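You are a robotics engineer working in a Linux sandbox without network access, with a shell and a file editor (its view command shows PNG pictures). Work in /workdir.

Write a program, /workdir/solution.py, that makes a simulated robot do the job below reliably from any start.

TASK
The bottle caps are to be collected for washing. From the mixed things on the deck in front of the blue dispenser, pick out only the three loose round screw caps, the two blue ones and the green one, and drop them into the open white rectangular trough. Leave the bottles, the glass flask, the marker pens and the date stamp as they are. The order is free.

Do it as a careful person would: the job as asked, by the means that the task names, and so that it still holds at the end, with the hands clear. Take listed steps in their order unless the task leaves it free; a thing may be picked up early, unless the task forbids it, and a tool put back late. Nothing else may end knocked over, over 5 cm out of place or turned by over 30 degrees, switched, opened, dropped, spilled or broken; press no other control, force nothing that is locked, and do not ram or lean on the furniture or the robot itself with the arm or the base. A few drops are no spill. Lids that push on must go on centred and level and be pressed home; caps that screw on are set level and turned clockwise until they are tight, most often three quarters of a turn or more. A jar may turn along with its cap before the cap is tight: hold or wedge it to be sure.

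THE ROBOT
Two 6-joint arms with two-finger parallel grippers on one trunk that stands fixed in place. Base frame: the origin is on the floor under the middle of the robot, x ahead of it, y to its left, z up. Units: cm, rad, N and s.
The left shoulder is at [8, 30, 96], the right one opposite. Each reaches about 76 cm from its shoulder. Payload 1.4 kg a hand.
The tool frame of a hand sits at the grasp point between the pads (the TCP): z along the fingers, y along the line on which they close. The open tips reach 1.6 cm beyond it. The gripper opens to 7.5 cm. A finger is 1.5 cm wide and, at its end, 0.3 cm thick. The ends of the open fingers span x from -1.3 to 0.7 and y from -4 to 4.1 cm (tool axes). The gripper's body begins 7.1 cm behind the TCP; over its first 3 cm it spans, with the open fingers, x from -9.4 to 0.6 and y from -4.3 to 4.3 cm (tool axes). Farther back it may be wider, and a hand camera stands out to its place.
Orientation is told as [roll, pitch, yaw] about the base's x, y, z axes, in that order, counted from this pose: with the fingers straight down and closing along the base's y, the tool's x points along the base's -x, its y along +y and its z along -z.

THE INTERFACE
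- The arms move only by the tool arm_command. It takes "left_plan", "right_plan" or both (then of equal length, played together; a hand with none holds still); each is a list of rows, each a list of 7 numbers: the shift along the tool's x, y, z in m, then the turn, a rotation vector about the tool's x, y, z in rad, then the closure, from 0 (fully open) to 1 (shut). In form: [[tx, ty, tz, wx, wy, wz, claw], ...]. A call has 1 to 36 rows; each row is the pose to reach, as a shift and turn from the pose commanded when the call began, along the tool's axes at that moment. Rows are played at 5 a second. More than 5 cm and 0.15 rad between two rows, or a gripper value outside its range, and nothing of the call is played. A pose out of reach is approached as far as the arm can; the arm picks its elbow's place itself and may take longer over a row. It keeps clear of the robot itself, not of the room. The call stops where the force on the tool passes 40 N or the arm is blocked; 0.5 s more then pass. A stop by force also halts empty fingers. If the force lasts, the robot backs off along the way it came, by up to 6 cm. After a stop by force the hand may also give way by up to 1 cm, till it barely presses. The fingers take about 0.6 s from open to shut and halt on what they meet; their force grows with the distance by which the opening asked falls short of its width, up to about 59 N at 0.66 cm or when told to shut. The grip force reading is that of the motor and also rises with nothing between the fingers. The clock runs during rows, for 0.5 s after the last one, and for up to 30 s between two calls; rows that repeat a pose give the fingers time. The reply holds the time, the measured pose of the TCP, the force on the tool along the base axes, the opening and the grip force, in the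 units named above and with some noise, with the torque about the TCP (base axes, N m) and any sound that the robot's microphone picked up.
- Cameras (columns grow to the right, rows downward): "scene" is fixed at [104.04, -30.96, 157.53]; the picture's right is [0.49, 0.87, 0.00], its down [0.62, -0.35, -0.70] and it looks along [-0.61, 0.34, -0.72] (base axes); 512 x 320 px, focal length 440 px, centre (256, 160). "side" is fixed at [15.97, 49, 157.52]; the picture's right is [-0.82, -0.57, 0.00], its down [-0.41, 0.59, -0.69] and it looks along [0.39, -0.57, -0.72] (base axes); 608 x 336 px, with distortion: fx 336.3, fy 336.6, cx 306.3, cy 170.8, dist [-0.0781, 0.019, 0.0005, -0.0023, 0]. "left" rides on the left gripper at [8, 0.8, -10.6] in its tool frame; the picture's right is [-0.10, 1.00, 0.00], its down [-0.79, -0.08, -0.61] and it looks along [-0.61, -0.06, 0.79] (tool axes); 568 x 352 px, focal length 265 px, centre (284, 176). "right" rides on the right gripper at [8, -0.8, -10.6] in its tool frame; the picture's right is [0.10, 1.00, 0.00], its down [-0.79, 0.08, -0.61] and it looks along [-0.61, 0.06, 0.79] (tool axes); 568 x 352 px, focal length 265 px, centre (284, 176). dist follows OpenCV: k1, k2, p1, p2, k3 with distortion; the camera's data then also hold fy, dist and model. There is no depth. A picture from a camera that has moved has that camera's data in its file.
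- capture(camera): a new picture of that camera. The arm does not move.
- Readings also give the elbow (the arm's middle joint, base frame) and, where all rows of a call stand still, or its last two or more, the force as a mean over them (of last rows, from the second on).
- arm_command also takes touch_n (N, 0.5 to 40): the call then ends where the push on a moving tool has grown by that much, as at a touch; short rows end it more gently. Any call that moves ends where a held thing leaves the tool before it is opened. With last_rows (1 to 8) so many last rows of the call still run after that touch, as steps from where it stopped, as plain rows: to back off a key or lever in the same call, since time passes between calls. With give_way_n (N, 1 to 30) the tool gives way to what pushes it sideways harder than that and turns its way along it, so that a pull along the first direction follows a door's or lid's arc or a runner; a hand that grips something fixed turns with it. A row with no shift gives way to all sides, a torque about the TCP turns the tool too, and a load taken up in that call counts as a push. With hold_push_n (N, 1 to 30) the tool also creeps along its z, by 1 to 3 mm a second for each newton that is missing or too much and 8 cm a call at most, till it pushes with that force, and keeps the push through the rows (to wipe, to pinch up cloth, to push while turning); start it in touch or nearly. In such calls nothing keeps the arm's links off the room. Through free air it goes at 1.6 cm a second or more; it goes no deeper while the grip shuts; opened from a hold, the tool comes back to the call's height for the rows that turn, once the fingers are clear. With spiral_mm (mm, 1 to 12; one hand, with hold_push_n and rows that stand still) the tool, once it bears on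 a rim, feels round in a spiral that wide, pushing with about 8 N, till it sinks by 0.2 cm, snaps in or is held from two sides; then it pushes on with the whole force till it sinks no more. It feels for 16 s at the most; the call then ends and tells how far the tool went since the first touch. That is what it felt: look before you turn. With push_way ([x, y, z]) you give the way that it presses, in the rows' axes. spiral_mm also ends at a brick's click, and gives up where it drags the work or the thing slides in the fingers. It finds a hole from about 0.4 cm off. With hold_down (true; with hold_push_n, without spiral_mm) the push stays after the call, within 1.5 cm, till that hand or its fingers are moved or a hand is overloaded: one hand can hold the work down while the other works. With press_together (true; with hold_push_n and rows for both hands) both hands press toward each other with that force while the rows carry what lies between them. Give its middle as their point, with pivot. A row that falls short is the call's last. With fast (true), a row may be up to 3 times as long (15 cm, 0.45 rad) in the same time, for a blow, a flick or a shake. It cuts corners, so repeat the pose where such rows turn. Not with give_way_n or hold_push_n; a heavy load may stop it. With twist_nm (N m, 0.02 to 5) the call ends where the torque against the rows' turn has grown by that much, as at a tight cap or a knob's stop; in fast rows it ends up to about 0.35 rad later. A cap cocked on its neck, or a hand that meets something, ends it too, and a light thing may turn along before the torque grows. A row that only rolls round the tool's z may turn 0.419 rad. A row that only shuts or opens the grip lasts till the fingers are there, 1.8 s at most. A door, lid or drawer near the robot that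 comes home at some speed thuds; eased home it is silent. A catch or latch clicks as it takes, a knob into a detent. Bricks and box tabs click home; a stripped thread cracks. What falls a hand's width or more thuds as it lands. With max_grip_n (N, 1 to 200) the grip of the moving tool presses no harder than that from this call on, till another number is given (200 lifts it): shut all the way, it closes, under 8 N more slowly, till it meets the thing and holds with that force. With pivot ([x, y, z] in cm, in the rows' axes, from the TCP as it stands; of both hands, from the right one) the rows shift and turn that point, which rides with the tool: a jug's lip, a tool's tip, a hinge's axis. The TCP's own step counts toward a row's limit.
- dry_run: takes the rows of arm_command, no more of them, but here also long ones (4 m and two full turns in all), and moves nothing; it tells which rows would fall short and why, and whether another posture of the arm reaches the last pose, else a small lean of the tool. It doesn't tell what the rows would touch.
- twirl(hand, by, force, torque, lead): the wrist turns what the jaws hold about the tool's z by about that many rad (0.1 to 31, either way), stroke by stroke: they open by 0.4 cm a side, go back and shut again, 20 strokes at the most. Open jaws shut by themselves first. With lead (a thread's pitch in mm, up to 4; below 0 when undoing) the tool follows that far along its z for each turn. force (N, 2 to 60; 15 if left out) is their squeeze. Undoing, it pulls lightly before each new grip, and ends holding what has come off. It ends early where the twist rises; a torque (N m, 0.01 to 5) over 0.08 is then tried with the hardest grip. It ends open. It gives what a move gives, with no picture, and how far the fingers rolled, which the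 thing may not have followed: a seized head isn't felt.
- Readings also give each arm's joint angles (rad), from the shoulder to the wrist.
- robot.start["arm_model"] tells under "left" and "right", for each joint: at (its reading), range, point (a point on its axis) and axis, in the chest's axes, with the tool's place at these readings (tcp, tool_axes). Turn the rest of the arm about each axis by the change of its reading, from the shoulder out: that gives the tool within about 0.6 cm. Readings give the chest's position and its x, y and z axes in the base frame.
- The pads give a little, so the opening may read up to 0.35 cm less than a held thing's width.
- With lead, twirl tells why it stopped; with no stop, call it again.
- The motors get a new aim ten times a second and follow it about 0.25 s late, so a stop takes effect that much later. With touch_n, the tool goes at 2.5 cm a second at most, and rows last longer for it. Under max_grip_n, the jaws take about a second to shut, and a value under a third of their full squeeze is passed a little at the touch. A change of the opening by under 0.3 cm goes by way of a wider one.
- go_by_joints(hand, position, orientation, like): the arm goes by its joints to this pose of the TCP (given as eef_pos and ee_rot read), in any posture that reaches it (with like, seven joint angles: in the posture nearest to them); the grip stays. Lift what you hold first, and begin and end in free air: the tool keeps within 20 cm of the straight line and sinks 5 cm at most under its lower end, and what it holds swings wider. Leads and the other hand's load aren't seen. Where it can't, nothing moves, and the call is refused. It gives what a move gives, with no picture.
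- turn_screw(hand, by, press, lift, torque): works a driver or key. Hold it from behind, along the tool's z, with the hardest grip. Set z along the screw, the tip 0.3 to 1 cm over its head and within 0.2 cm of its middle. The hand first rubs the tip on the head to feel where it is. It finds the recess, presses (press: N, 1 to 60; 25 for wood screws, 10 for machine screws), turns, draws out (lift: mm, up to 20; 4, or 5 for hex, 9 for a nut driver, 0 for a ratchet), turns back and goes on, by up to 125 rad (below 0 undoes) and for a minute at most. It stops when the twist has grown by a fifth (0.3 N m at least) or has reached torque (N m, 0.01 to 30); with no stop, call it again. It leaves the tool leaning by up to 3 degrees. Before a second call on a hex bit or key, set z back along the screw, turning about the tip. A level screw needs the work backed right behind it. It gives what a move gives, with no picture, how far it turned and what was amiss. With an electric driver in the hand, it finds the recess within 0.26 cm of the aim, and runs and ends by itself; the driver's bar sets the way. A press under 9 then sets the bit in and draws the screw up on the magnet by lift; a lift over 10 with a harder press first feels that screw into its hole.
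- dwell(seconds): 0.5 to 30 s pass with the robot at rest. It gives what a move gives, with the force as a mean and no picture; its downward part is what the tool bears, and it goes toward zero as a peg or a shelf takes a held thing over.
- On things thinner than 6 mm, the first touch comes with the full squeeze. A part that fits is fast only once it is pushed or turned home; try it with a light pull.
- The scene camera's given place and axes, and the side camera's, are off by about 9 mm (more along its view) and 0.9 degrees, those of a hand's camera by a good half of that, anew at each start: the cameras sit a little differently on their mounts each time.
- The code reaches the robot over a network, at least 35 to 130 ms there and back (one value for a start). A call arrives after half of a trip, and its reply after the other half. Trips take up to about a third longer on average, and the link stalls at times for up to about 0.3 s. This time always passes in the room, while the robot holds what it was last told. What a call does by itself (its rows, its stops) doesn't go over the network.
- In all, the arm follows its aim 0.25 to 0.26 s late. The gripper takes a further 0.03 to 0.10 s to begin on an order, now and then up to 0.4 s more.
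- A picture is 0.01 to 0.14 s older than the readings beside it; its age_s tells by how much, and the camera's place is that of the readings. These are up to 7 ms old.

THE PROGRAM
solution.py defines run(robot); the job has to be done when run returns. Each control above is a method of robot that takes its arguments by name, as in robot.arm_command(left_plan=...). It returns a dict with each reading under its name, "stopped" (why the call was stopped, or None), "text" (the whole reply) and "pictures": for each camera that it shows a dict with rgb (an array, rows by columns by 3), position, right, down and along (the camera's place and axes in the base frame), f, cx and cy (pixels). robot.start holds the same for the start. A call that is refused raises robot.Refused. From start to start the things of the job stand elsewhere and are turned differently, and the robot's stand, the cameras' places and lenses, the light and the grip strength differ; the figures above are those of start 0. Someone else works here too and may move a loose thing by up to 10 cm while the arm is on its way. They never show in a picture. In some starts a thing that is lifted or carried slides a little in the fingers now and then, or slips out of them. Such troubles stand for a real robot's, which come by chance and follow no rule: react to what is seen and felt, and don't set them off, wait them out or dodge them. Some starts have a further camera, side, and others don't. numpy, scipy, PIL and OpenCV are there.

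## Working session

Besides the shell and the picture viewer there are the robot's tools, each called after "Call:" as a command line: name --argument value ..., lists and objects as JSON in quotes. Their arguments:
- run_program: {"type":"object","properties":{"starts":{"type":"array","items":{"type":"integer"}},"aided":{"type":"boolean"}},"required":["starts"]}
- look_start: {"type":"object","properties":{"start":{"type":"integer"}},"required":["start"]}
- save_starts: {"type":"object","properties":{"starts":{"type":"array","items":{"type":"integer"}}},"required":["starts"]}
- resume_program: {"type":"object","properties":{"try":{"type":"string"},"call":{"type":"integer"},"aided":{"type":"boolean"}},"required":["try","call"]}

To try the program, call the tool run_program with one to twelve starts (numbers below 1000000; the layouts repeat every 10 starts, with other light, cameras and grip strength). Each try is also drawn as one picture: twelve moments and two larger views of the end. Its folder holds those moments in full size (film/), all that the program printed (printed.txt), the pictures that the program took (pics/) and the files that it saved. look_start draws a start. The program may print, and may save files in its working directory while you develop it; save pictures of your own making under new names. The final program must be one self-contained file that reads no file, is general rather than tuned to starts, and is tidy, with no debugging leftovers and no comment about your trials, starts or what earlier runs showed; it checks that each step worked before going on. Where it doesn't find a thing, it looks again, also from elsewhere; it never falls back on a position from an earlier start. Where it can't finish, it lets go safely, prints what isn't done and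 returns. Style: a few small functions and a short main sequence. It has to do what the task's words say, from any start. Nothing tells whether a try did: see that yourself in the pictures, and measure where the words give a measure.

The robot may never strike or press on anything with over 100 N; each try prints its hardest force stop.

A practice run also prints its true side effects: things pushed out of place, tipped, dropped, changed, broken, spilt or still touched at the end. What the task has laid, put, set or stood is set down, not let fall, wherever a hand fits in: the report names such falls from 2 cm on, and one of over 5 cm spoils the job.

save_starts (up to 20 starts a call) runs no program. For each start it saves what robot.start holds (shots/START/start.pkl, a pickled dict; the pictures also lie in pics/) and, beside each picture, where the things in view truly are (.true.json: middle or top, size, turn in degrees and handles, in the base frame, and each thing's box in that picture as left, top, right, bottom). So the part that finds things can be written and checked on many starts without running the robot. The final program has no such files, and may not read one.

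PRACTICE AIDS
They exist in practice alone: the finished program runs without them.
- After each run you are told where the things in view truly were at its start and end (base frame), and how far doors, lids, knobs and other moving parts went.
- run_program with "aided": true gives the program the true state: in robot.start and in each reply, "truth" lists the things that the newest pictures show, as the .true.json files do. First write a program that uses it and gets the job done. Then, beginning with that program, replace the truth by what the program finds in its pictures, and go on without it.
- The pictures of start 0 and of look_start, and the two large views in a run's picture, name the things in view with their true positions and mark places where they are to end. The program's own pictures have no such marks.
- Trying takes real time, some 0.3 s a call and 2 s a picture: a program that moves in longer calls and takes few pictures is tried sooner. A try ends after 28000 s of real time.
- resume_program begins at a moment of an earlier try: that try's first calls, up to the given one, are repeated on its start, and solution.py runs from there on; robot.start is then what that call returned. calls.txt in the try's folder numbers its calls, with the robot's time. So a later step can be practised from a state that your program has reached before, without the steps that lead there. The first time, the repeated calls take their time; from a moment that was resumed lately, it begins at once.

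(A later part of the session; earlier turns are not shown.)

View /workdir/runs/017_start29/film.png

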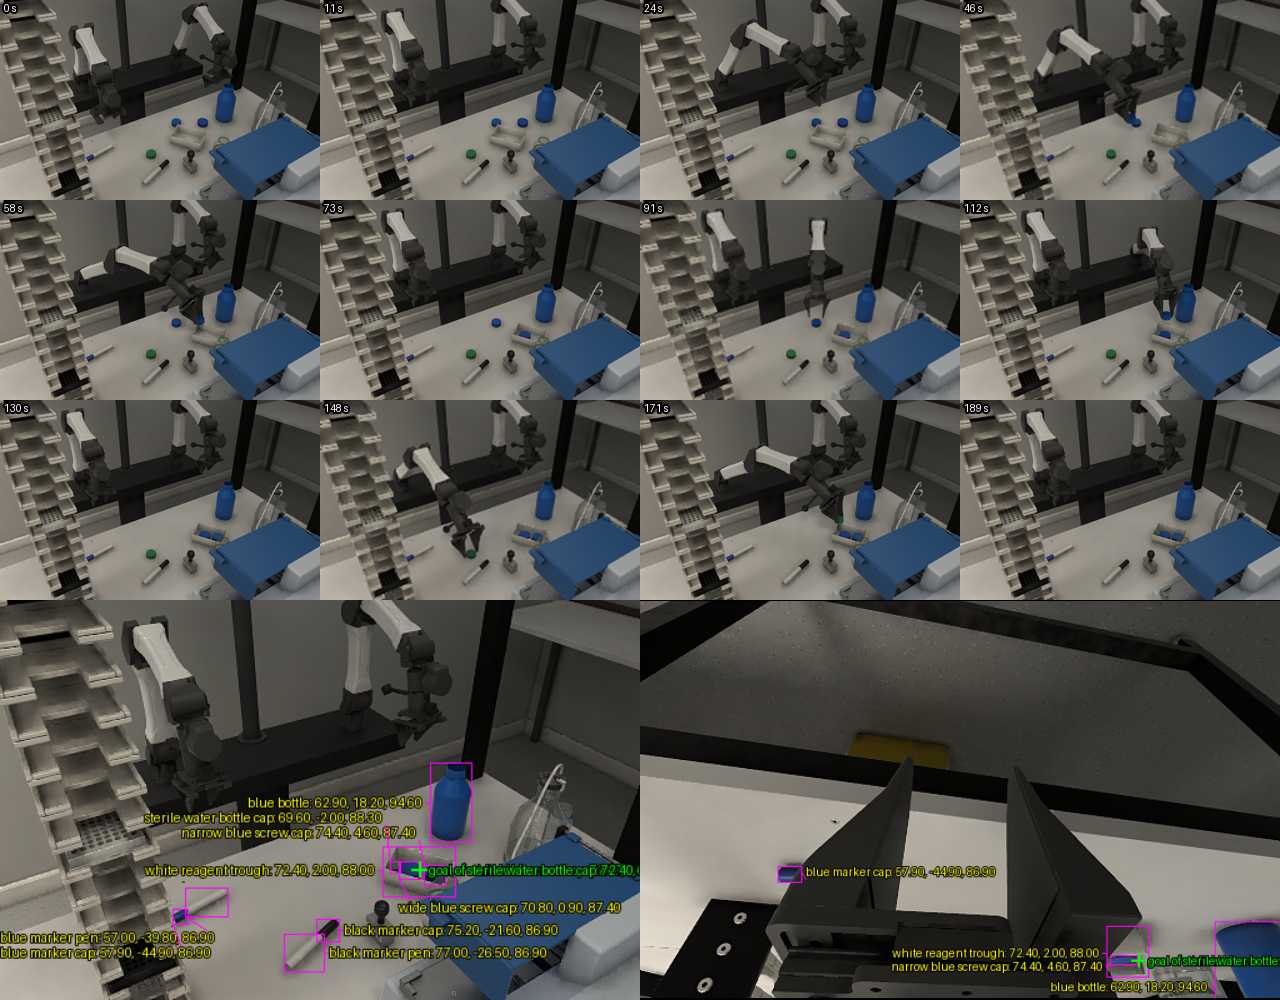

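```bash
cd /workdir/my && cat build.sh && cat src/a_see.py src/b_scene.py
```

```text
#!/bin/bash
# usage: build.sh [dev [noside]]
cd /workdir/my/src
cat a_see.py b_scene.py c_arm.py d_plan.py e_job.py > ../final.py
if [ "$1" = dev ]; then (cat ../final.py; echo "NOSIDE=${2:-0}"; cat z_dev.py) > /workdir/solution.py; else cp ../final.py /workdir/solution.py; fi
wc -l ../final.py
"""Collects the three loose screw caps in the white trough. Lengths are in cm, angles in rad."""
from collections import namedtuple
from contextlib import suppress
from copy import copy
from itertools import product

import cv2
import numpy as np
from scipy import ndimage
from scipy.optimize import least_squares
from scipy.spatial.transform import Rotation

Kind = namedtuple("Kind", "name colour radius height")
Cap = namedtuple("Cap", "kind centre shape")

KINDS = [Kind("wide blue cap", "blue", 2.3, 2.0), Kind("narrow blue cap", "blue", 2.1, 2.0),
         Kind("green cap", "green", 1.9, 1.7)]
DECK = 86.0
AREA_MIDDLE, AREA = np.array([69.0, -3.0, DECK]), np.array([23.0, 39.0])
TROUGH = np.array([12.7, 8.5, 4.0])
INNER = TROUGH[:2] / 2 - 0.25
CORNERS = np.array([[1, 1], [-1, 1], [-1, -1], [1, -1]]) * (TROUGH[:2] / 2 - 0.13)
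RIM = DECK + TROUGH[2]
BOTTLE_RADIUS, BOTTLE_SHOULDER, BOTTLE_NECK, BOTTLE_HEIGHT = 4.0, 12.0, 2.1, 17.3
FIXED_CAMERAS = ("scene", "side")
UP = np.array([0.0, 0.0, 1.0])


class Setback(Exception):
    """A step did not work out; the job is looked at afresh."""


# ---------------------------------------------------------------- seeing

def unit(v):
    return v / np.linalg.norm(v, axis=-1, keepdims=True)


def spin(yaw):
    return np.array([[np.cos(yaw), -np.sin(yaw)], [np.sin(yaw), np.cos(yaw)]])


def at_level(xy, z):
    return np.concatenate([xy, np.full_like(xy[..., :1], z)], -1)


def within(points, half):
    return np.all(np.abs(points[..., :2]) < half, -1)


def grid_of(*axes):
    return np.array(list(product(*axes)))


def sample(image, uv):
    """Bilinear values of an image at pixel places; NaN outside of it."""
    return ndimage.map_coordinates(image, [uv[..., 1], uv[..., 0]], order=1, cval=np.nan)


class View:
    """A picture, white-balanced, together with its camera."""

    def __init__(self, picture):
        self.origin = np.array(picture["position"], float)
        self.axes = np.array([picture[k] for k in ("right", "down", "along")], float)
        self.focal = np.array([picture["f"], picture.get("fy", picture["f"])])
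        self.middle = np.array([picture["cx"], picture["cy"]]) - 0.5
        self.dist = np.array(picture.get("dist", np.zeros(5)), float)
        rgb = np.asarray(picture["rgb"], np.float32)
        light = rgb.sum(2)
        self.rgb = rgb / np.median(rgb[light >= np.percentile(light, 70)], axis=0)
        self.grey = self.rgb.mean(2)
        self.light = np.log(cv2.GaussianBlur(self.grey, (0, 0), 0.7) + 0.04)

    def project(self, points):
        local = (points - self.origin) @ self.axes.T
        x, y = np.moveaxis(local[..., :2] / np.maximum(local[..., 2:], 0.1), -1, 0)
        k1, k2, p1, p2, k3 = self.dist
        r2 = x * x + y * y
        gain = 1 + np.polyval([k3, k2, k1, 0], np.minimum(r2, 2)) + 2 * (p1 * y + p2 * x)
        return np.stack([x * gain + p2 * r2, y * gain + p1 * r2], -1) * self.focal + self.middle

    def ray(self, uv):
        flat = ((np.array(uv) - self.middle) / self.focal).reshape(1, 1, 2)
        return unit(np.append(cv2.undistortPoints(flat, np.eye(3), self.dist), 1) @ self.axes)

    def at_height(self, points, z):
        """Where the lines of sight to the points pass through height z."""
        lines = points - self.origin
        return self.origin + lines * (z - self.origin[2]) / np.minimum(lines[..., 2:], -1e-3)

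    def turned(self, pivot, turn):
        other, matrix = copy(self), Rotation.from_rotvec(turn).as_matrix()
        other.origin, other.axes = pivot + matrix @ (self.origin - pivot), self.axes @ matrix.T
        return other

    def colour(self, name):
        """How much of this colour each pixel holds, and where it clearly rules."""
        main = {"green": 1, "blue": 2}[name]
        rgb = cv2.GaussianBlur(self.rgb, (0, 0), 0.6)
        own, rest = rgb[..., main], np.delete(rgb, main, 2)
        tint = (own - rest.max(2)) / (own + rest.max(2) + 0.12)
        return own - rest.mean(2), (tint > 0.085).astype(np.float32)


def rings(*profile):
    """Points of an upright round body, from its (radius, height) pairs."""
    turn = np.linspace(0, 2 * np.pi, 40, endpoint=False)
    return np.array([[r * np.cos(a), r * np.sin(a), z] for a in turn for r, z in profile])


def cap_shape(kind):
    return rings((kind.radius, -kind.height / 2), (kind.radius, kind.height / 2))


def outline(pixels, count=48):
    """Evenly spread points and outward normals round the hull of the pixels."""
    hull = cv2.convexHull(pixels.astype(np.float32))[:, 0].astype(float)
    hull = np.vstack([hull, hull[:1]])
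    run = np.append(0, np.cumsum(np.linalg.norm(np.diff(hull, axis=0), axis=1)))
    at = np.linspace(0, run[-1], count, endpoint=False)
    points = np.stack([np.interp(at, run, hull[:, k]) for k in (0, 1)], 1)
    tangent = unit(np.roll(points, -1, 0) - np.roll(points, 1, 0))
    return points, tangent[:, ::-1] * [1, -1]


def colour_edges(view, amount, mask, points, normals, reach):
    """Where the colour ends along each normal, and which of these edges are clean."""
    steps = np.arange(-reach, reach + 0.1, 0.5)
    inside = sample(mask, points[:, None] + steps[:, None] * normals[:, None])
    ends = (inside[:, :-1] >= 0.5) & (inside[:, 1:] < 0.5)
    nearest = np.argmin(np.where(ends, np.abs(steps[:-1]), np.inf), axis=1)
    rough = points + steps[nearest, None] * normals
    across = rough[:, None] + np.arange(-2, 3, 0.5)[:, None] * normals[:, None]
    profile = sample(amount, across)
    share = np.clip(profile / np.maximum(profile[:, :2].mean(1, keepdims=True), 0.02), 0, 1)
    edges = rough + (share.sum(1) * 0.5 - 2.25)[:, None] * normals
    beyond = np.nan_to_num(sample(view.grey, rough + 3 * normals))
    return edges, ends.any(1) & np.isfinite(edges[:, 0]) & (beyond > 0.42 * np.percentile(beyond, 80))


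def fit_shape(view, amount, mask, shape, centre):
    """Moves a convex shape till it fits a patch of colour. Gives a quality, 0 to 1, and its centre."""
    for reach in (0.5, 0.3, 0.15, 0.15):
        points, normals = outline(view.project(centre + shape))
        size = np.ptp(points, axis=0).mean() / 2
        if not 4 < size < 200:
            return 0.0, centre
        edges, clean = colour_edges(view, amount, mask, points, normals, 2 + reach * size)
        if clean.sum() < 16:
            return 0.0, centre

        def misfit(c):
            support = (view.project(c + shape) @ normals[clean].T).max(0)
            return (edges[clean] * normals[clean]).sum(1) - support

        slack = 0.6 + 0.025 * size
        fit = least_squares(misfit, centre, loss="cauchy", f_scale=slack * (1 + 4 * reach) / 2, max_nfev=12)
        centre = fit.x
    middle = points.mean(0)
    filled = np.nan_to_num(sample(mask, middle + np.multiply.outer([0.25, 0.5, 0.75], points - middle)))
    return (np.abs(fit.fun) < slack).sum() / len(points) * filled.mean(), centre


def find_shapes(view, colour, shape, least):
    """Centres of the things of this colour and shape on the deck, ranged by their size, best fit first."""
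    amount, mask = view.colour(colour)
    depth = cv2.GaussianBlur(cv2.distanceTransform(mask.astype(np.uint8), cv2.DIST_L2, 5), (0, 0), 1.5)
    level, fits = DECK + shape[:, 2].max(), []
    height = abs(view.origin[2] - level)
    for v, u in np.argwhere((depth == ndimage.maximum_filter(depth, 9)) & (depth > 2)):
        ray = view.ray((u, v))
        width = np.ptp(view.project(view.origin + 50 * ray + shape), axis=0).min() / 2
        by_size = view.origin + ray * 50 * width / depth[v, u]
        if abs(by_size[2] - level) < 3 + 1.2 * height:
            guesses = [g for g in (by_size, view.at_height(by_size, level)) if within(g - AREA_MIDDLE, AREA + 10)]
            fits += [fit_shape(view, amount, mask, shape, guess) for guess in guesses]
    found = []
    for quality, centre in sorted(fits, key=lambda fit: -fit[0]):
        line = unit(centre - view.origin)
        new = all(np.linalg.norm(np.cross(line, other - view.origin)) > 2 for other in found)
        if new and quality > least and abs(centre[2] - level) < 3 + 0.2 * height:
            found.append(centre)
    return found


def rim_scores(view, middle, yaw, span, step):
    """How well the trough's bright rim fits at each place of a square grid turned by yaw."""
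    half = np.round((TROUGH[:2] - 0.4) / 2 / step).astype(int)
    axis = np.arange(-round(span / step) - half[0], round(span / step) + half[0] + 1) * step
    grid = middle + np.stack(np.meshgrid(axis, axis, indexing="ij"), -1) @ spin(yaw).T
    uv = view.project(at_level(grid, RIM)).astype(np.float32)
    top = np.log(cv2.remap(view.grey, uv, None, cv2.INTER_CUBIC).clip(0.25))
    gap, sides = round(0.5 / step), []
    for k in (0, 1):
        rises = [np.tanh((top - np.roll(top, s, k)) / 0.07) for s in (gap, -gap)]
        ridge = (rises[0] + rises[1] + np.minimum(*rises)) / 3
        line = ndimage.uniform_filter1d(ridge, 2 * (half[1 - k] - gap) + 1, axis=1 - k)
        line = np.max([np.roll(line, s, k) - 1.2 * (s * step) ** 2 for s in range(-gap, gap + 1)], 0)
        sides += [np.roll(line, s, k) for s in (half[k], -half[k])]
    inner = (slice(half[0], -half[0]),) * 2
    return np.mean(np.maximum(sides, -0.1), 0)[inner], grid[inner]


def best_rim(view, middle, yaws, span, step):
    best = (-1.0, middle, 0.0)
    for yaw in yaws:
        scores, grid = rim_scores(view, middle, yaw, span, step)
        at = np.unravel_index(scores.argmax(), scores.shape)
        best = max(best, (scores[at], grid[at], yaw), key=lambda b: b[0])
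    return best


def find_trough(view):
    """The best fit of the trough's rim in a picture: score, middle and yaw."""
    _, middle, yaw = best_rim(view, AREA_MIDDLE[:2], np.radians(np.arange(0, 180, 4)), 24, 0.25)
    return best_rim(view, middle, yaw + np.radians(np.arange(-4, 5)), 1, 0.125)


def ridge_map(view, ends):
    """How much each pixel looks like a bright line that runs as between these two pixels."""
    def shifted(image, by):
        return cv2.warpAffine(image, np.c_[np.eye(2), -by], image.shape[::-1], borderMode=cv2.BORDER_REPLICATE)

    along = unit(ends[1] - ends[0])
    smooth = sum(shifted(view.light, k * along) for k in range(-4, 5, 2)) / 5
    flank = np.maximum(*[shifted(smooth, k * along[::-1] * [1, -1]) for k in (3, -3)])
    return np.tanh((smooth - flank) / 0.1).clip(0)


def refit_trough(view, rim, yaw, pivot):
    """Fits the rim, with all six freedoms, near where it is expected in a picture from the hand.

    Gives a score and the rim's middle, with the hand's own tilt about the pivot taken out.
    """
    corners = at_level(CORNERS @ spin(yaw).T, 0)
    sides = [np.array([corners[k - 1], corners[k]]) for k in range(4)]
    maps = [ridge_map(view, view.project(rim + side)) for side in sides]
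    points = np.vstack([np.linspace(*side, 22)[1:-1] for side in sides])
    which, last = np.repeat(range(4), 20), np.array(view.grey.shape[::-1]) - 1
    chance, spread = np.random.default_rng(0), np.array([1.0, 1.0, 1.0, 0.06, 0.06, 0.06])
    poses = spread * chance.normal(size=(8000, 6))
    for blur in (4, 4, 3, 3, 2, 2, 1.5, 1.5, 1, 1, 0.5, 0.5):
        width = np.ones((2 * int(blur) + 1,) * 2)
        fields = np.array([cv2.GaussianBlur(cv2.dilate(m, width), (0, 0), blur) for m in maps])
        turns = Rotation.from_rotvec(-poses[:, 3:]).as_matrix()
        uv = np.rint(view.project(rim + poses[:, None, :3] + points @ turns)).astype(int)
        u, v = np.clip(uv, 0, last).T
        fits = np.where((u == uv.T[0]) & (v == uv.T[1]), fields[which[:, None], v, u], 0.25).mean(0)
        best = np.argsort(0.004 * ((poses / spread) ** 2).sum(1) - fits)[:200]
        a, b, c = poses[best][chance.integers(200, size=(3, 2000))]
        poses = np.vstack([poses[best], a + (b - c) / 2 + 0.017 * blur * spread * chance.normal(size=a.shape)])
    shift, turn = np.split(poses[:5].mean(0), 2)
    return fits[best[0]], pivot + Rotation.from_rotvec(-turn).apply(rim + shift - pivot)


class Scene:
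    """What the pictures show, in the frame of the first camera that sees the trough.

    shift leads from this frame to that of an arm's readings; it is measured at each cap.
    """

    FLOOR = grid_of(np.arange(-5.75, 6, 0.5), np.arange(-3.75, 4, 0.5))

    def __init__(self, earlier=None):
        self.shift = earlier.shift if earlier else np.zeros(3)
        self.bottle = earlier.bottle if earlier else None
        self.rim, self.yaw = None, 0.0
        self.offsets, self.areas, self.sightings = {}, {}, []
        self.filled = np.zeros(len(self.FLOOR), bool)

    def local(self, points):
        return (points[..., :2] - self.rim[:2]) @ spin(self.yaw)

    def over(self, spots, z):
        return at_level(self.rim[:2] + spots @ spin(self.yaw).T, z)

    def add(self, camera, views):
        """Takes in whichever of a camera's views fits the trough best."""
        (score, middle, yaw), view = max(((find_trough(v), v) for v in views), key=lambda fit: fit[0][0])
        if self.rim is None and score > 0.5:
            self.rim, self.yaw = at_level(middle, RIM), yaw
        if self.rim is None:
            return
        offset = self.rim - at_level(middle, RIM)
        if score > 0.45 and np.linalg.norm(offset) < 7 and abs(np.sin(yaw - self.yaw)) < 0.2:
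            self.offsets[camera] = offset
            view.origin = view.origin + offset
            self.note_contents(camera, view)
            self.note_bottle(view)
            self.sightings += self.new_caps(view)

    def note_contents(self, camera, view):
        floor = self.over(self.FLOOR, DECK + 1.4)
        in_sight = within(self.local(view.at_height(floor, RIM)), INNER)
        for colour in ("blue", "green"):
            filled = in_sight & (sample(view.colour(colour)[1], view.project(floor)) > 0.5)
            self.areas[camera, colour] = filled.sum() / 4
            self.filled |= filled

    def note_bottle(self, view):
        half = BOTTLE_HEIGHT / 2
        shape = rings((BOTTLE_RADIUS, -half), (BOTTLE_RADIUS, BOTTLE_SHOULDER - half), (BOTTLE_NECK, half))
        for centre in find_shapes(view, "blue", shape, 0.5 if self.bottle is not None else 0.3)[:1]:
            self.bottle = view.at_height(centre, DECK + half)

    def new_caps(self, view):
        """Colour, centre and apparent radius of the caps outside the trough that weren't seen so far."""
        found = []
        for kind in KINDS[1:]:
            for seen in find_shapes(view, kind.colour, cap_shape(kind), 0.6):
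                centre = view.at_height(seen, DECK + kind.height / 2)
                radius = kind.radius * np.linalg.norm(centre - view.origin) / np.linalg.norm(seen - view.origin)
                known = any(np.linalg.norm(centre - other) < 2 for _, other, _ in self.sightings)
                if not known and not within(self.local(centre), TROUGH[:2] / 2 + 1.1):
                    found.append((kind.colour, centre, radius))
        return found

    def caps(self, wanted):
        """The loose caps; two of one colour are told apart by their size."""
        caps = []
        for colour in ("blue", "green"):
            kinds = [kind for kind in KINDS if kind.colour == colour]
            seen = [sighting for sighting in self.sightings if sighting[0] == colour][:len(kinds)]
            if len(seen) == 1:
                kinds.sort(key=lambda kind: (kind not in wanted, abs(kind.radius - 1.03 * seen[0][2])))
            seen.sort(key=lambda sighting: -sighting[2])
            caps += [Cap(kind, centre, cap_shape(kind)) for kind, (_, centre, _) in zip(kinds, seen)]
        return caps

    def gained(self, earlier, colour):
        """Whether the trough holds clearly more of this colour than it did."""
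        keys = [key for key in self.areas if key in earlier.areas and key[1] == colour]
        return any(self.areas[key] - earlier.areas[key] > 3 for key in keys)

    def posts(self, apart_from):
        """Centre, radius and top of the round things that the hand must miss."""
        posts = [(centre, radius + 0.1, DECK + 2) for _, centre, radius in self.sightings if centre is not apart_from]
        if self.bottle is not None:
            posts += [(self.bottle, BOTTLE_RADIUS, DECK + BOTTLE_SHOULDER + 1),
                      (self.bottle, BOTTLE_NECK + 0.4, DECK + BOTTLE_HEIGHT)]
        return posts

    def fresh_views(self, robot):
        views = []
        for camera in FIXED_CAMERAS:
            if camera in self.offsets:
                views.append(View(robot.capture(camera=camera)["pictures"][camera]))
                views[-1].origin += self.offsets[camera]
        return views

    def follow_trough(self, views):
        """Whether these views show the trough, and whether it has been moved; if so, takes over its place."""
        score, middle, yaw = max(map(find_trough, views), key=lambda fit: fit[0], default=(0, None, 0))
        if score < 0.47:
            return False, False
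        turn = (yaw - self.yaw + np.pi / 2) % np.pi - np.pi / 2
        moved = np.linalg.norm(middle - self.rim[:2]) > 1.2 or abs(turn) > 0.15
        if moved:
            self.rim, self.yaw = at_level(middle, RIM), self.yaw + turn
        return True, moved
```

```bash
cd /workdir/my && cat src/c_arm.py src/d_plan.py
```

```text
# ---------------------------------------------------------------- moving

FINGERS_DOWN = np.diag([-1.0, 1.0, -1.0])
LEANS = np.radians(np.arange(0, 72, 0.5))
FULL_OPENING = 7.5
SLOW, STEADY, BRISK = 0.8, 1.3, 2.0
TCP, TIP = np.zeros(3), np.array([0.65, 0.0, 1.6])


def hand_axes(heading, lean):
    angles = np.stack(np.broadcast_arrays(heading, -lean), -1)
    return Rotation.from_euler("ZY", angles).as_matrix() @ FINGERS_DOWN


def heading_of(angle):
    return at_level(np.stack([np.cos(angle), np.sin(angle)], -1), 0)


def find_tip(view, tip, root):
    """The line of sight to a dark fingertip near where it is expected, and its contrast."""
    uv, behind = view.project(np.array([tip, root]))
    along = unit(behind - uv)
    span = np.arange(-35, 35, 0.5)
    grid = uv + np.stack(np.meshgrid(span, span), -1)

    def probe(*offsets):
        return np.array([sample(view.light, grid + a * along + b * along[::-1] * [1, -1]) for a, b in offsets])

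    inside = probe((2, 0), (5, 0), (10, 0), (16, 0), (24, 0))
    outside = probe((-2, 0), (-5, 0), (2, 6), (2, -6), (10, 11), (10, -11))
    contrast = np.nan_to_num(outside.min(0) - inside.max(0) + outside.mean(0) - inside.mean(0))
    at = np.unravel_index(contrast.argmax(), contrast.shape)
    return view.ray(grid[at]), contrast[at]


class Arm:
    """One arm. Its hand leans outward from straight down, and swings aside from the line to the shoulder."""

    def __init__(self, robot, side):
        self.robot, self.side, self.reading = robot, side, robot.start
        model = robot.start["arm_model"][side]
        joints = np.array(model["point"]) + robot.start["chest position"]
        self.base, self.shoulder_z = joints[0, :2], joints[1, 2]
        self.shoulder_out = np.linalg.norm(joints[1, :2] - self.base)
        self.links = np.linalg.norm(joints[[3, 4]] - joints[[1, 3]], axis=1)
        self.wrist = np.array(model["tool_axes"]) @ (np.array(model["point"][4]) - model["tcp"])
        self.wrist_link = (joints[5] - joints[4]) @ model["tool_axes"][2]
        self.camera = self.axes.T @ (robot.start["pictures"][side]["position"] - self.place)
        self.aim, self.aim_axes, self.claw = self.place, self.axes, 0.0
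        self.mount_errors = []

    @property
    def place(self):
        return np.array(self.reading[self.side + "_eef_pos"])

    @property
    def axes(self):
        return Rotation.from_euler("xyz", self.reading[self.side + "_ee_rot"]).as_matrix() @ FINGERS_DOWN

    @property
    def opening(self):
        return self.reading[self.side + "_grip_width"]

    def where(self, point):
        """The measured place of a point that rides with the tool."""
        return self.place + self.axes @ point

    def polar(self, point):
        x, y = np.moveaxis(point[..., :2] - self.base, -1, 0)
        return np.hypot(x, y), np.arctan2(y, x)

    def from_polar(self, radius, bearing, z):
        return np.stack([self.base[0] + radius * np.cos(bearing), self.base[1] + radius * np.sin(bearing), z], -1)

    def before(self, goal, swing, back, up):
        """A point on the hand's way in to a goal."""
        return goal - back * heading_of(self.polar(goal)[1] + swing) + up * UP

    def posture(self):
        """Radius, bearing, height, swing and lean as last commanded."""
        radius, bearing = self.polar(self.aim)
        heading = np.arctan2(-self.aim_axes[0, 1], self.aim_axes[1, 1])
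        return radius, bearing, self.aim[2], heading - bearing, np.arccos(min(-self.aim_axes[2, 2], 1))

    def least_lean(self, place, swing):
        """The least lean with which the arm brings the TCP to each place; NaN if none does."""
        radius, z, swing = (np.asarray(a)[..., None] for a in (self.polar(place)[0], place[..., 2], swing))
        sin, cos = np.sin(LEANS), np.cos(LEANS)
        behind, aside = -self.wrist[2] - self.wrist_link, -self.wrist[0]
        back, rise = behind * sin - aside * cos, behind * cos + aside * sin
        ahead, across = radius - back * np.cos(swing), back * np.sin(swing)
        pitch = np.arctan2(-cos, sin * np.cos(swing + np.arctan2(across, ahead)))
        out = np.hypot(ahead, across) - self.shoulder_out - self.wrist_link * np.cos(pitch)
        up = z + rise - self.shoulder_z - self.wrist_link * np.sin(pitch)
        span, (upper, fore) = np.hypot(out, up), self.links
        bend = np.arccos(np.clip((span**2 + fore**2 - upper**2) / (2 * span * fore), -1, 1))
        fits = (span < upper + fore - 0.3) & (np.arctan2(up, out) - bend - pitch < 1.72)
        return np.where(fits.any(-1), LEANS[fits.argmax(-1)], np.nan)

    def pose(self, goal, point, swing, lean):
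        """TCP place, axes and lean that bring a tool point to each goal, and whether the arm reaches it."""
        heading, needed = self.polar(goal)[1] + swing, lean
        for _ in range(3):
            used = np.maximum(lean, np.nan_to_num(needed, nan=LEANS[-1]))
            axes = hand_axes(heading, used)
            place = goal - axes @ point
            needed = self.least_lean(place, swing)
        return place, axes, used, np.isfinite(needed)

    def play(self, places, axes, **options):
        rows = [[*(self.aim_axes.T @ (p - self.aim) / 100),
                 *Rotation.from_matrix(self.aim_axes.T @ a).as_rotvec(), self.claw] for p, a in zip(places, axes)]
        self.reading = self.robot.arm_command(**{self.side + "_plan": rows + 3 * rows[-1:]}, **options)
        self.aim, self.aim_axes = places[-1], axes[-1]
        if self.reading["stopped"] or "out of reach" in self.reading["text"]:
            self.aim, self.aim_axes = self.place, self.axes
        if self.reading["stopped"]:
            raise Setback(self.reading["stopped"])

    def move(self, goal, point=TCP, swing=0.0, lean=0.3, step=BRISK):
        """Sweeps a tool point round the shoulder to the goal, easing in and out."""
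        goal, _, lean, _ = self.pose(goal, point, swing, lean)
        end = (*self.polar(goal), goal[2], swing, lean)
        radius, bearing, z, swings, leans = np.linspace(self.posture(), end, 300).T
        places = self.from_polar(radius, bearing, z)
        angles = np.stack([bearing + swings, np.fmax(leans, self.least_lean(places, swings))], 1)
        travel, turn = (np.linalg.norm(np.diff(a, axis=0), axis=1) for a in (places, angles))
        effort = np.cumsum(np.maximum(travel / step, turn / 0.06) + 1e-6)
        time = np.linspace(0, 1, min(int(effort[-1]) + 3, 33))[1:]
        rows = 1 + np.searchsorted(effort, effort[-1] * time**2 * (3 - 2 * time))
        self.play(places[rows], hand_axes(*angles[rows].T))

    def steer(self, goal, point, swing, lean):
        """Takes up a part of what is left of the way to a goal; the soft joints tend to overshoot."""
        aimed = self.aim + self.aim_axes @ point
        if np.linalg.norm(aimed - self.where(point)) > 2.2:
            self.aim, self.aim_axes = self.place, self.axes
            raise Setback(f"the {self.side} hand has met something")
        self.move(aimed + 0.6 * (goal - self.where(point)).clip(-1.5, 1.5), point, swing, lean, SLOW)

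    def settle(self, goal, point, lean):
        """Brings a tool point to a goal slowly, and makes sure that it has got there."""
        def miss():
            return np.linalg.norm((goal - self.where(point)) / [0.35, 0.35, 0.9])

        self.move(goal, point, 0.0, lean, SLOW)
        for _ in range(3):
            if miss() > 1:
                self.steer(goal, point, 0.0, lean)
        if miss() > 2.5:
            raise Setback(f"the {self.side} hand did not get where it should")

    def grip(self, opening):
        self.claw = float(np.clip(1 - opening / FULL_OPENING, 0, 1))
        self.play([self.aim], [self.aim_axes], max_grip_n=25)

    def withdraw(self):
        """Rises clear of the low things, draws in and rests beside the deck."""
        radius, bearing, z, swing, lean = self.posture()
        height = max(z, DECK + 9)
        if height - z > 1:
            self.move(self.from_polar(radius - 0.5, bearing, height), swing=swing, lean=lean)
        if radius > 48:
            self.move(self.aim - 12 * heading_of(bearing + swing), swing=swing, lean=min(lean, 0.8))
        self.move(self.from_polar(30, self.posture()[1], DECK + 9), lean=0.2)
        rest = self.from_polar(27, 0.0, DECK + 8)
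        with suppress(self.robot.Refused):
            self.reading = self.robot.go_by_joints(hand=self.side, position=list(rest), orientation=[0, -0.15, 0])
            self.aim, self.aim_axes = rest, hand_axes(0.0, 0.15)

    def look(self, calibrate=False):
        """A picture from the hand, its camera's place corrected by where the fingertips have shown."""
        view = View(self.robot.capture(camera=self.side)["pictures"][self.side])
        if calibrate:
            self.note_fingertips(view)
        if self.mount_errors:
            view.origin += self.axes @ np.median(self.mount_errors, 0)
        return view

    def note_fingertips(self, view):
        sides = np.array([[0, 1, 0], [0, -1, 0]])
        tips = [self.where(TIP + side * (self.opening / 2 + 0.07)) for side in sides]
        roots = [self.where([0.3, 0, 0] + side * (self.opening / 2 + 0.35)) for side in sides]
        rays, contrasts = zip(*[find_tip(view, tip, root) for tip, root in zip(tips, roots)])
        across = [np.eye(3) - np.outer(ray, ray) for ray in rays]
        misses = [a @ (tip - view.origin) for a, tip in zip(across, tips)]
        error, rest = np.linalg.lstsq(np.vstack(across), np.hstack(misses), rcond=None)[:2]
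        if min(contrasts) > 0.9 and rest.sum() < 0.06 and np.linalg.norm(error) < 2.4:
            self.mount_errors.append(self.axes.T @ error)


# ---------------------------------------------------------------- planning

APPROACH = ((10, 7.5), (5, 4.5), (2, 2.3), (0, 0))
PLAY, TIP_HEIGHT = 1.8, 0.3
CARRY, ABOVE_RIM = RIM + 4.3, RIM + 2
RELAY_COST = 3.0


def hand_hull(arm, opening):
    """Points on the fingers, the gripper's body and the camera, in the tool's axes."""
    depths = [-1.6, 0, 2, 4.3, 5.7]
    points = []
    for depth in np.linspace(-1.6, 5.7, 14):
        edge = np.interp(depth, depths, [-0.4, -2, -4, -9.4, -9.4])
        thickness = np.interp(depth, depths, [0.3, 0.8, 1.5, 2.5, 2.5])
        across = np.outer([1, -1], [opening / 2, opening / 2 + thickness]).ravel()
        points.append(grid_of(np.linspace(0.65, edge, 3), across, [-depth]))
    points.append(grid_of([0.6, -4.4, -9.4], [-4.3, 0, 4.3], [-7.1, -10]))
    points.append(np.linspace([0.6, 0, -10], arm.camera, 6))
    points.append(arm.camera + 1.4 * unit(grid_of([-1, 1], [-1, 0, 1], [-1, 0, 1])))
    return np.vstack(points)


def outside(a, b):
    """The signed distance from where both a and b are below zero."""
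    return np.hypot(a.clip(0), b.clip(0)) + np.maximum(a, b).clip(None, 0)


def clearance(arm, scene, cap, opening, goals, point, swing, lean, enter_trough=False):
    """The gap round the hand with a tool point at each goal, and the lean that this takes."""
    place, axes, lean, reached = arm.pose(goals + scene.shift, point, swing, lean)
    hull = hand_hull(arm, opening)
    points = place[:, None] + hull @ axes.transpose(0, 2, 1) - scene.shift
    wall = outside(*np.moveaxis(np.abs(scene.local(points)) - TROUGH[:2] / 2, -1, 0))
    bodies = [(np.abs(wall + 0.13) - 0.13 if enter_trough else wall, RIM)]
    bodies += [(np.linalg.norm((points - centre)[..., :2], axis=-1) - radius, top)
               for centre, radius, top in scene.posts(cap.centre)]
    gaps = [outside(beside, points[..., 2] - top).min(1) for beside, top in bodies]
    gaps.append(points[:, hull[:, 2] < -5, 2].min(1) - DECK)
    return np.where(reached, np.min(gaps, 0), -10), lean


def tip_goal(cap, centre):
    return centre + (TIP_HEIGHT - cap.shape[:, 2].max()) * UP


def grasp_gaps(arm, scene, cap, centres, swing, lean):
    goals, opening = tip_goal(cap, centres), 2 * cap.kind.radius + PLAY
    gaps, leans = zip(*[clearance(arm, scene, cap, opening, arm.before(goals, swing, back, up), TIP, swing, lean)
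                        for back, up in APPROACH])
    return np.min(gaps, 0), leans[-1]


def plan_grasp(arm, scene, cap):
    """Cost, clearance, swing and least lean of the best way in to a cap."""
    swings, leans = grid_of(np.linspace(-1.2, 1.2, 25), np.linspace(0.2, 0.8, 7)).T
    gaps, used = grasp_gaps(arm, scene, cap, np.tile(cap.centre, (len(swings), 1)), swings, leans)
    costs = 4 * (1.2 - gaps).clip(0) + 2 * np.abs(swings) + 2 * np.abs(used - 0.8) - 0.1 * leans
    best = costs.argmin()
    return costs[best] + 0.01 * arm.polar(cap.centre)[0], gaps[best], swings[best], leans[best]


def plan_drop(arm, scene, cap, held=TIP, lean=0.8):
    """Cost and place of the best release: level, clear of the rim, on bare floor, leaving room for others."""
    room, levels = INNER - cap.kind.radius, np.linspace(ABOVE_RIM, RIM - 1, 7)
    options = grid_of(np.linspace(-1, 1, 15), np.linspace(-1, 1, 7), levels)
    spots, heights = options[:, :2] * (room - 0.65), options[:, 2]
    goals = scene.over(spots, 0) + heights[:, None] * UP
    gaps, leans = clearance(arm, scene, cap, 2 * cap.kind.radius + 1, goals, held, 0.0, lean, enter_trough=True)
    gaps, tilts = np.minimum.accumulate(gaps.reshape(-1, len(levels)), 1).ravel(), leans - lean
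    footprint = np.linalg.norm(spots[:, None] - Scene.FLOOR, axis=-1) < cap.kind.radius + 0.2
    overlap = (footprint & scene.filled).sum(1) / footprint.sum(1)
    near_rim = (1.2 - room + np.abs(spots)).clip(0).sum(1)
    costs = 0.6 * (heights - DECK) + 3 * tilts + 16 * tilts**2 + 2 * (1.2 - gaps).clip(0) + 10 * overlap
    costs += np.where(overlap > 0.02, 3 + 5 * near_rim, 3 - np.abs(spots) @ [1.0, 0.6])
    costs[(gaps < 0.6) | ((overlap > 0.02) & (heights < RIM))] = np.inf
    return costs.min(), goals[costs.argmin()]


def plan_rest(arms, scene, cap):
    """A free place on the deck where both arms can get at a cap."""
    centres = at_level(grid_of(np.arange(57.0, 68), np.arange(-20.0, 21)), cap.centre[2])
    gaps = np.min([grasp_gaps(arm, scene, cap, centres, 0.0, 0.6)[0] for arm in arms], 0)
    reach = np.max([arm.polar(centres + scene.shift)[0] for arm in arms], 0)
    taken = [scene.rim] * 2 + [centre for _, centre, _ in scene.sightings if centre is not cap.centre]
    free = np.linalg.norm(centres[:, None, :2] - np.array(taken)[:, :2], axis=-1).min(1).clip(None, 6)
    free[within(scene.local(centres), TROUGH[:2] / 2 + 3)] = 0
    return centres[np.argmax(gaps.clip(None, 2) + free - 0.5 * np.abs(reach - 63))]


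def choose(arms, scene, caps, failures):
    """The next cap, large and easy ones first, and the arm for it."""
    options = []
    for cap in caps:
        drops = np.array([plan_drop(arm, scene, cap)[0] for arm in arms]).clip(None, 30)
        for arm, drop in zip(arms, drops - drops.min()):
            cost = plan_grasp(arm, scene, cap)[0] + min(drop, RELAY_COST) + 2 * failures.count((cap.kind, arm))
            options.append((cost - 22 * cap.kind.radius, cap, arm))
    return min(options, key=lambda option: option[0])[1:]
```

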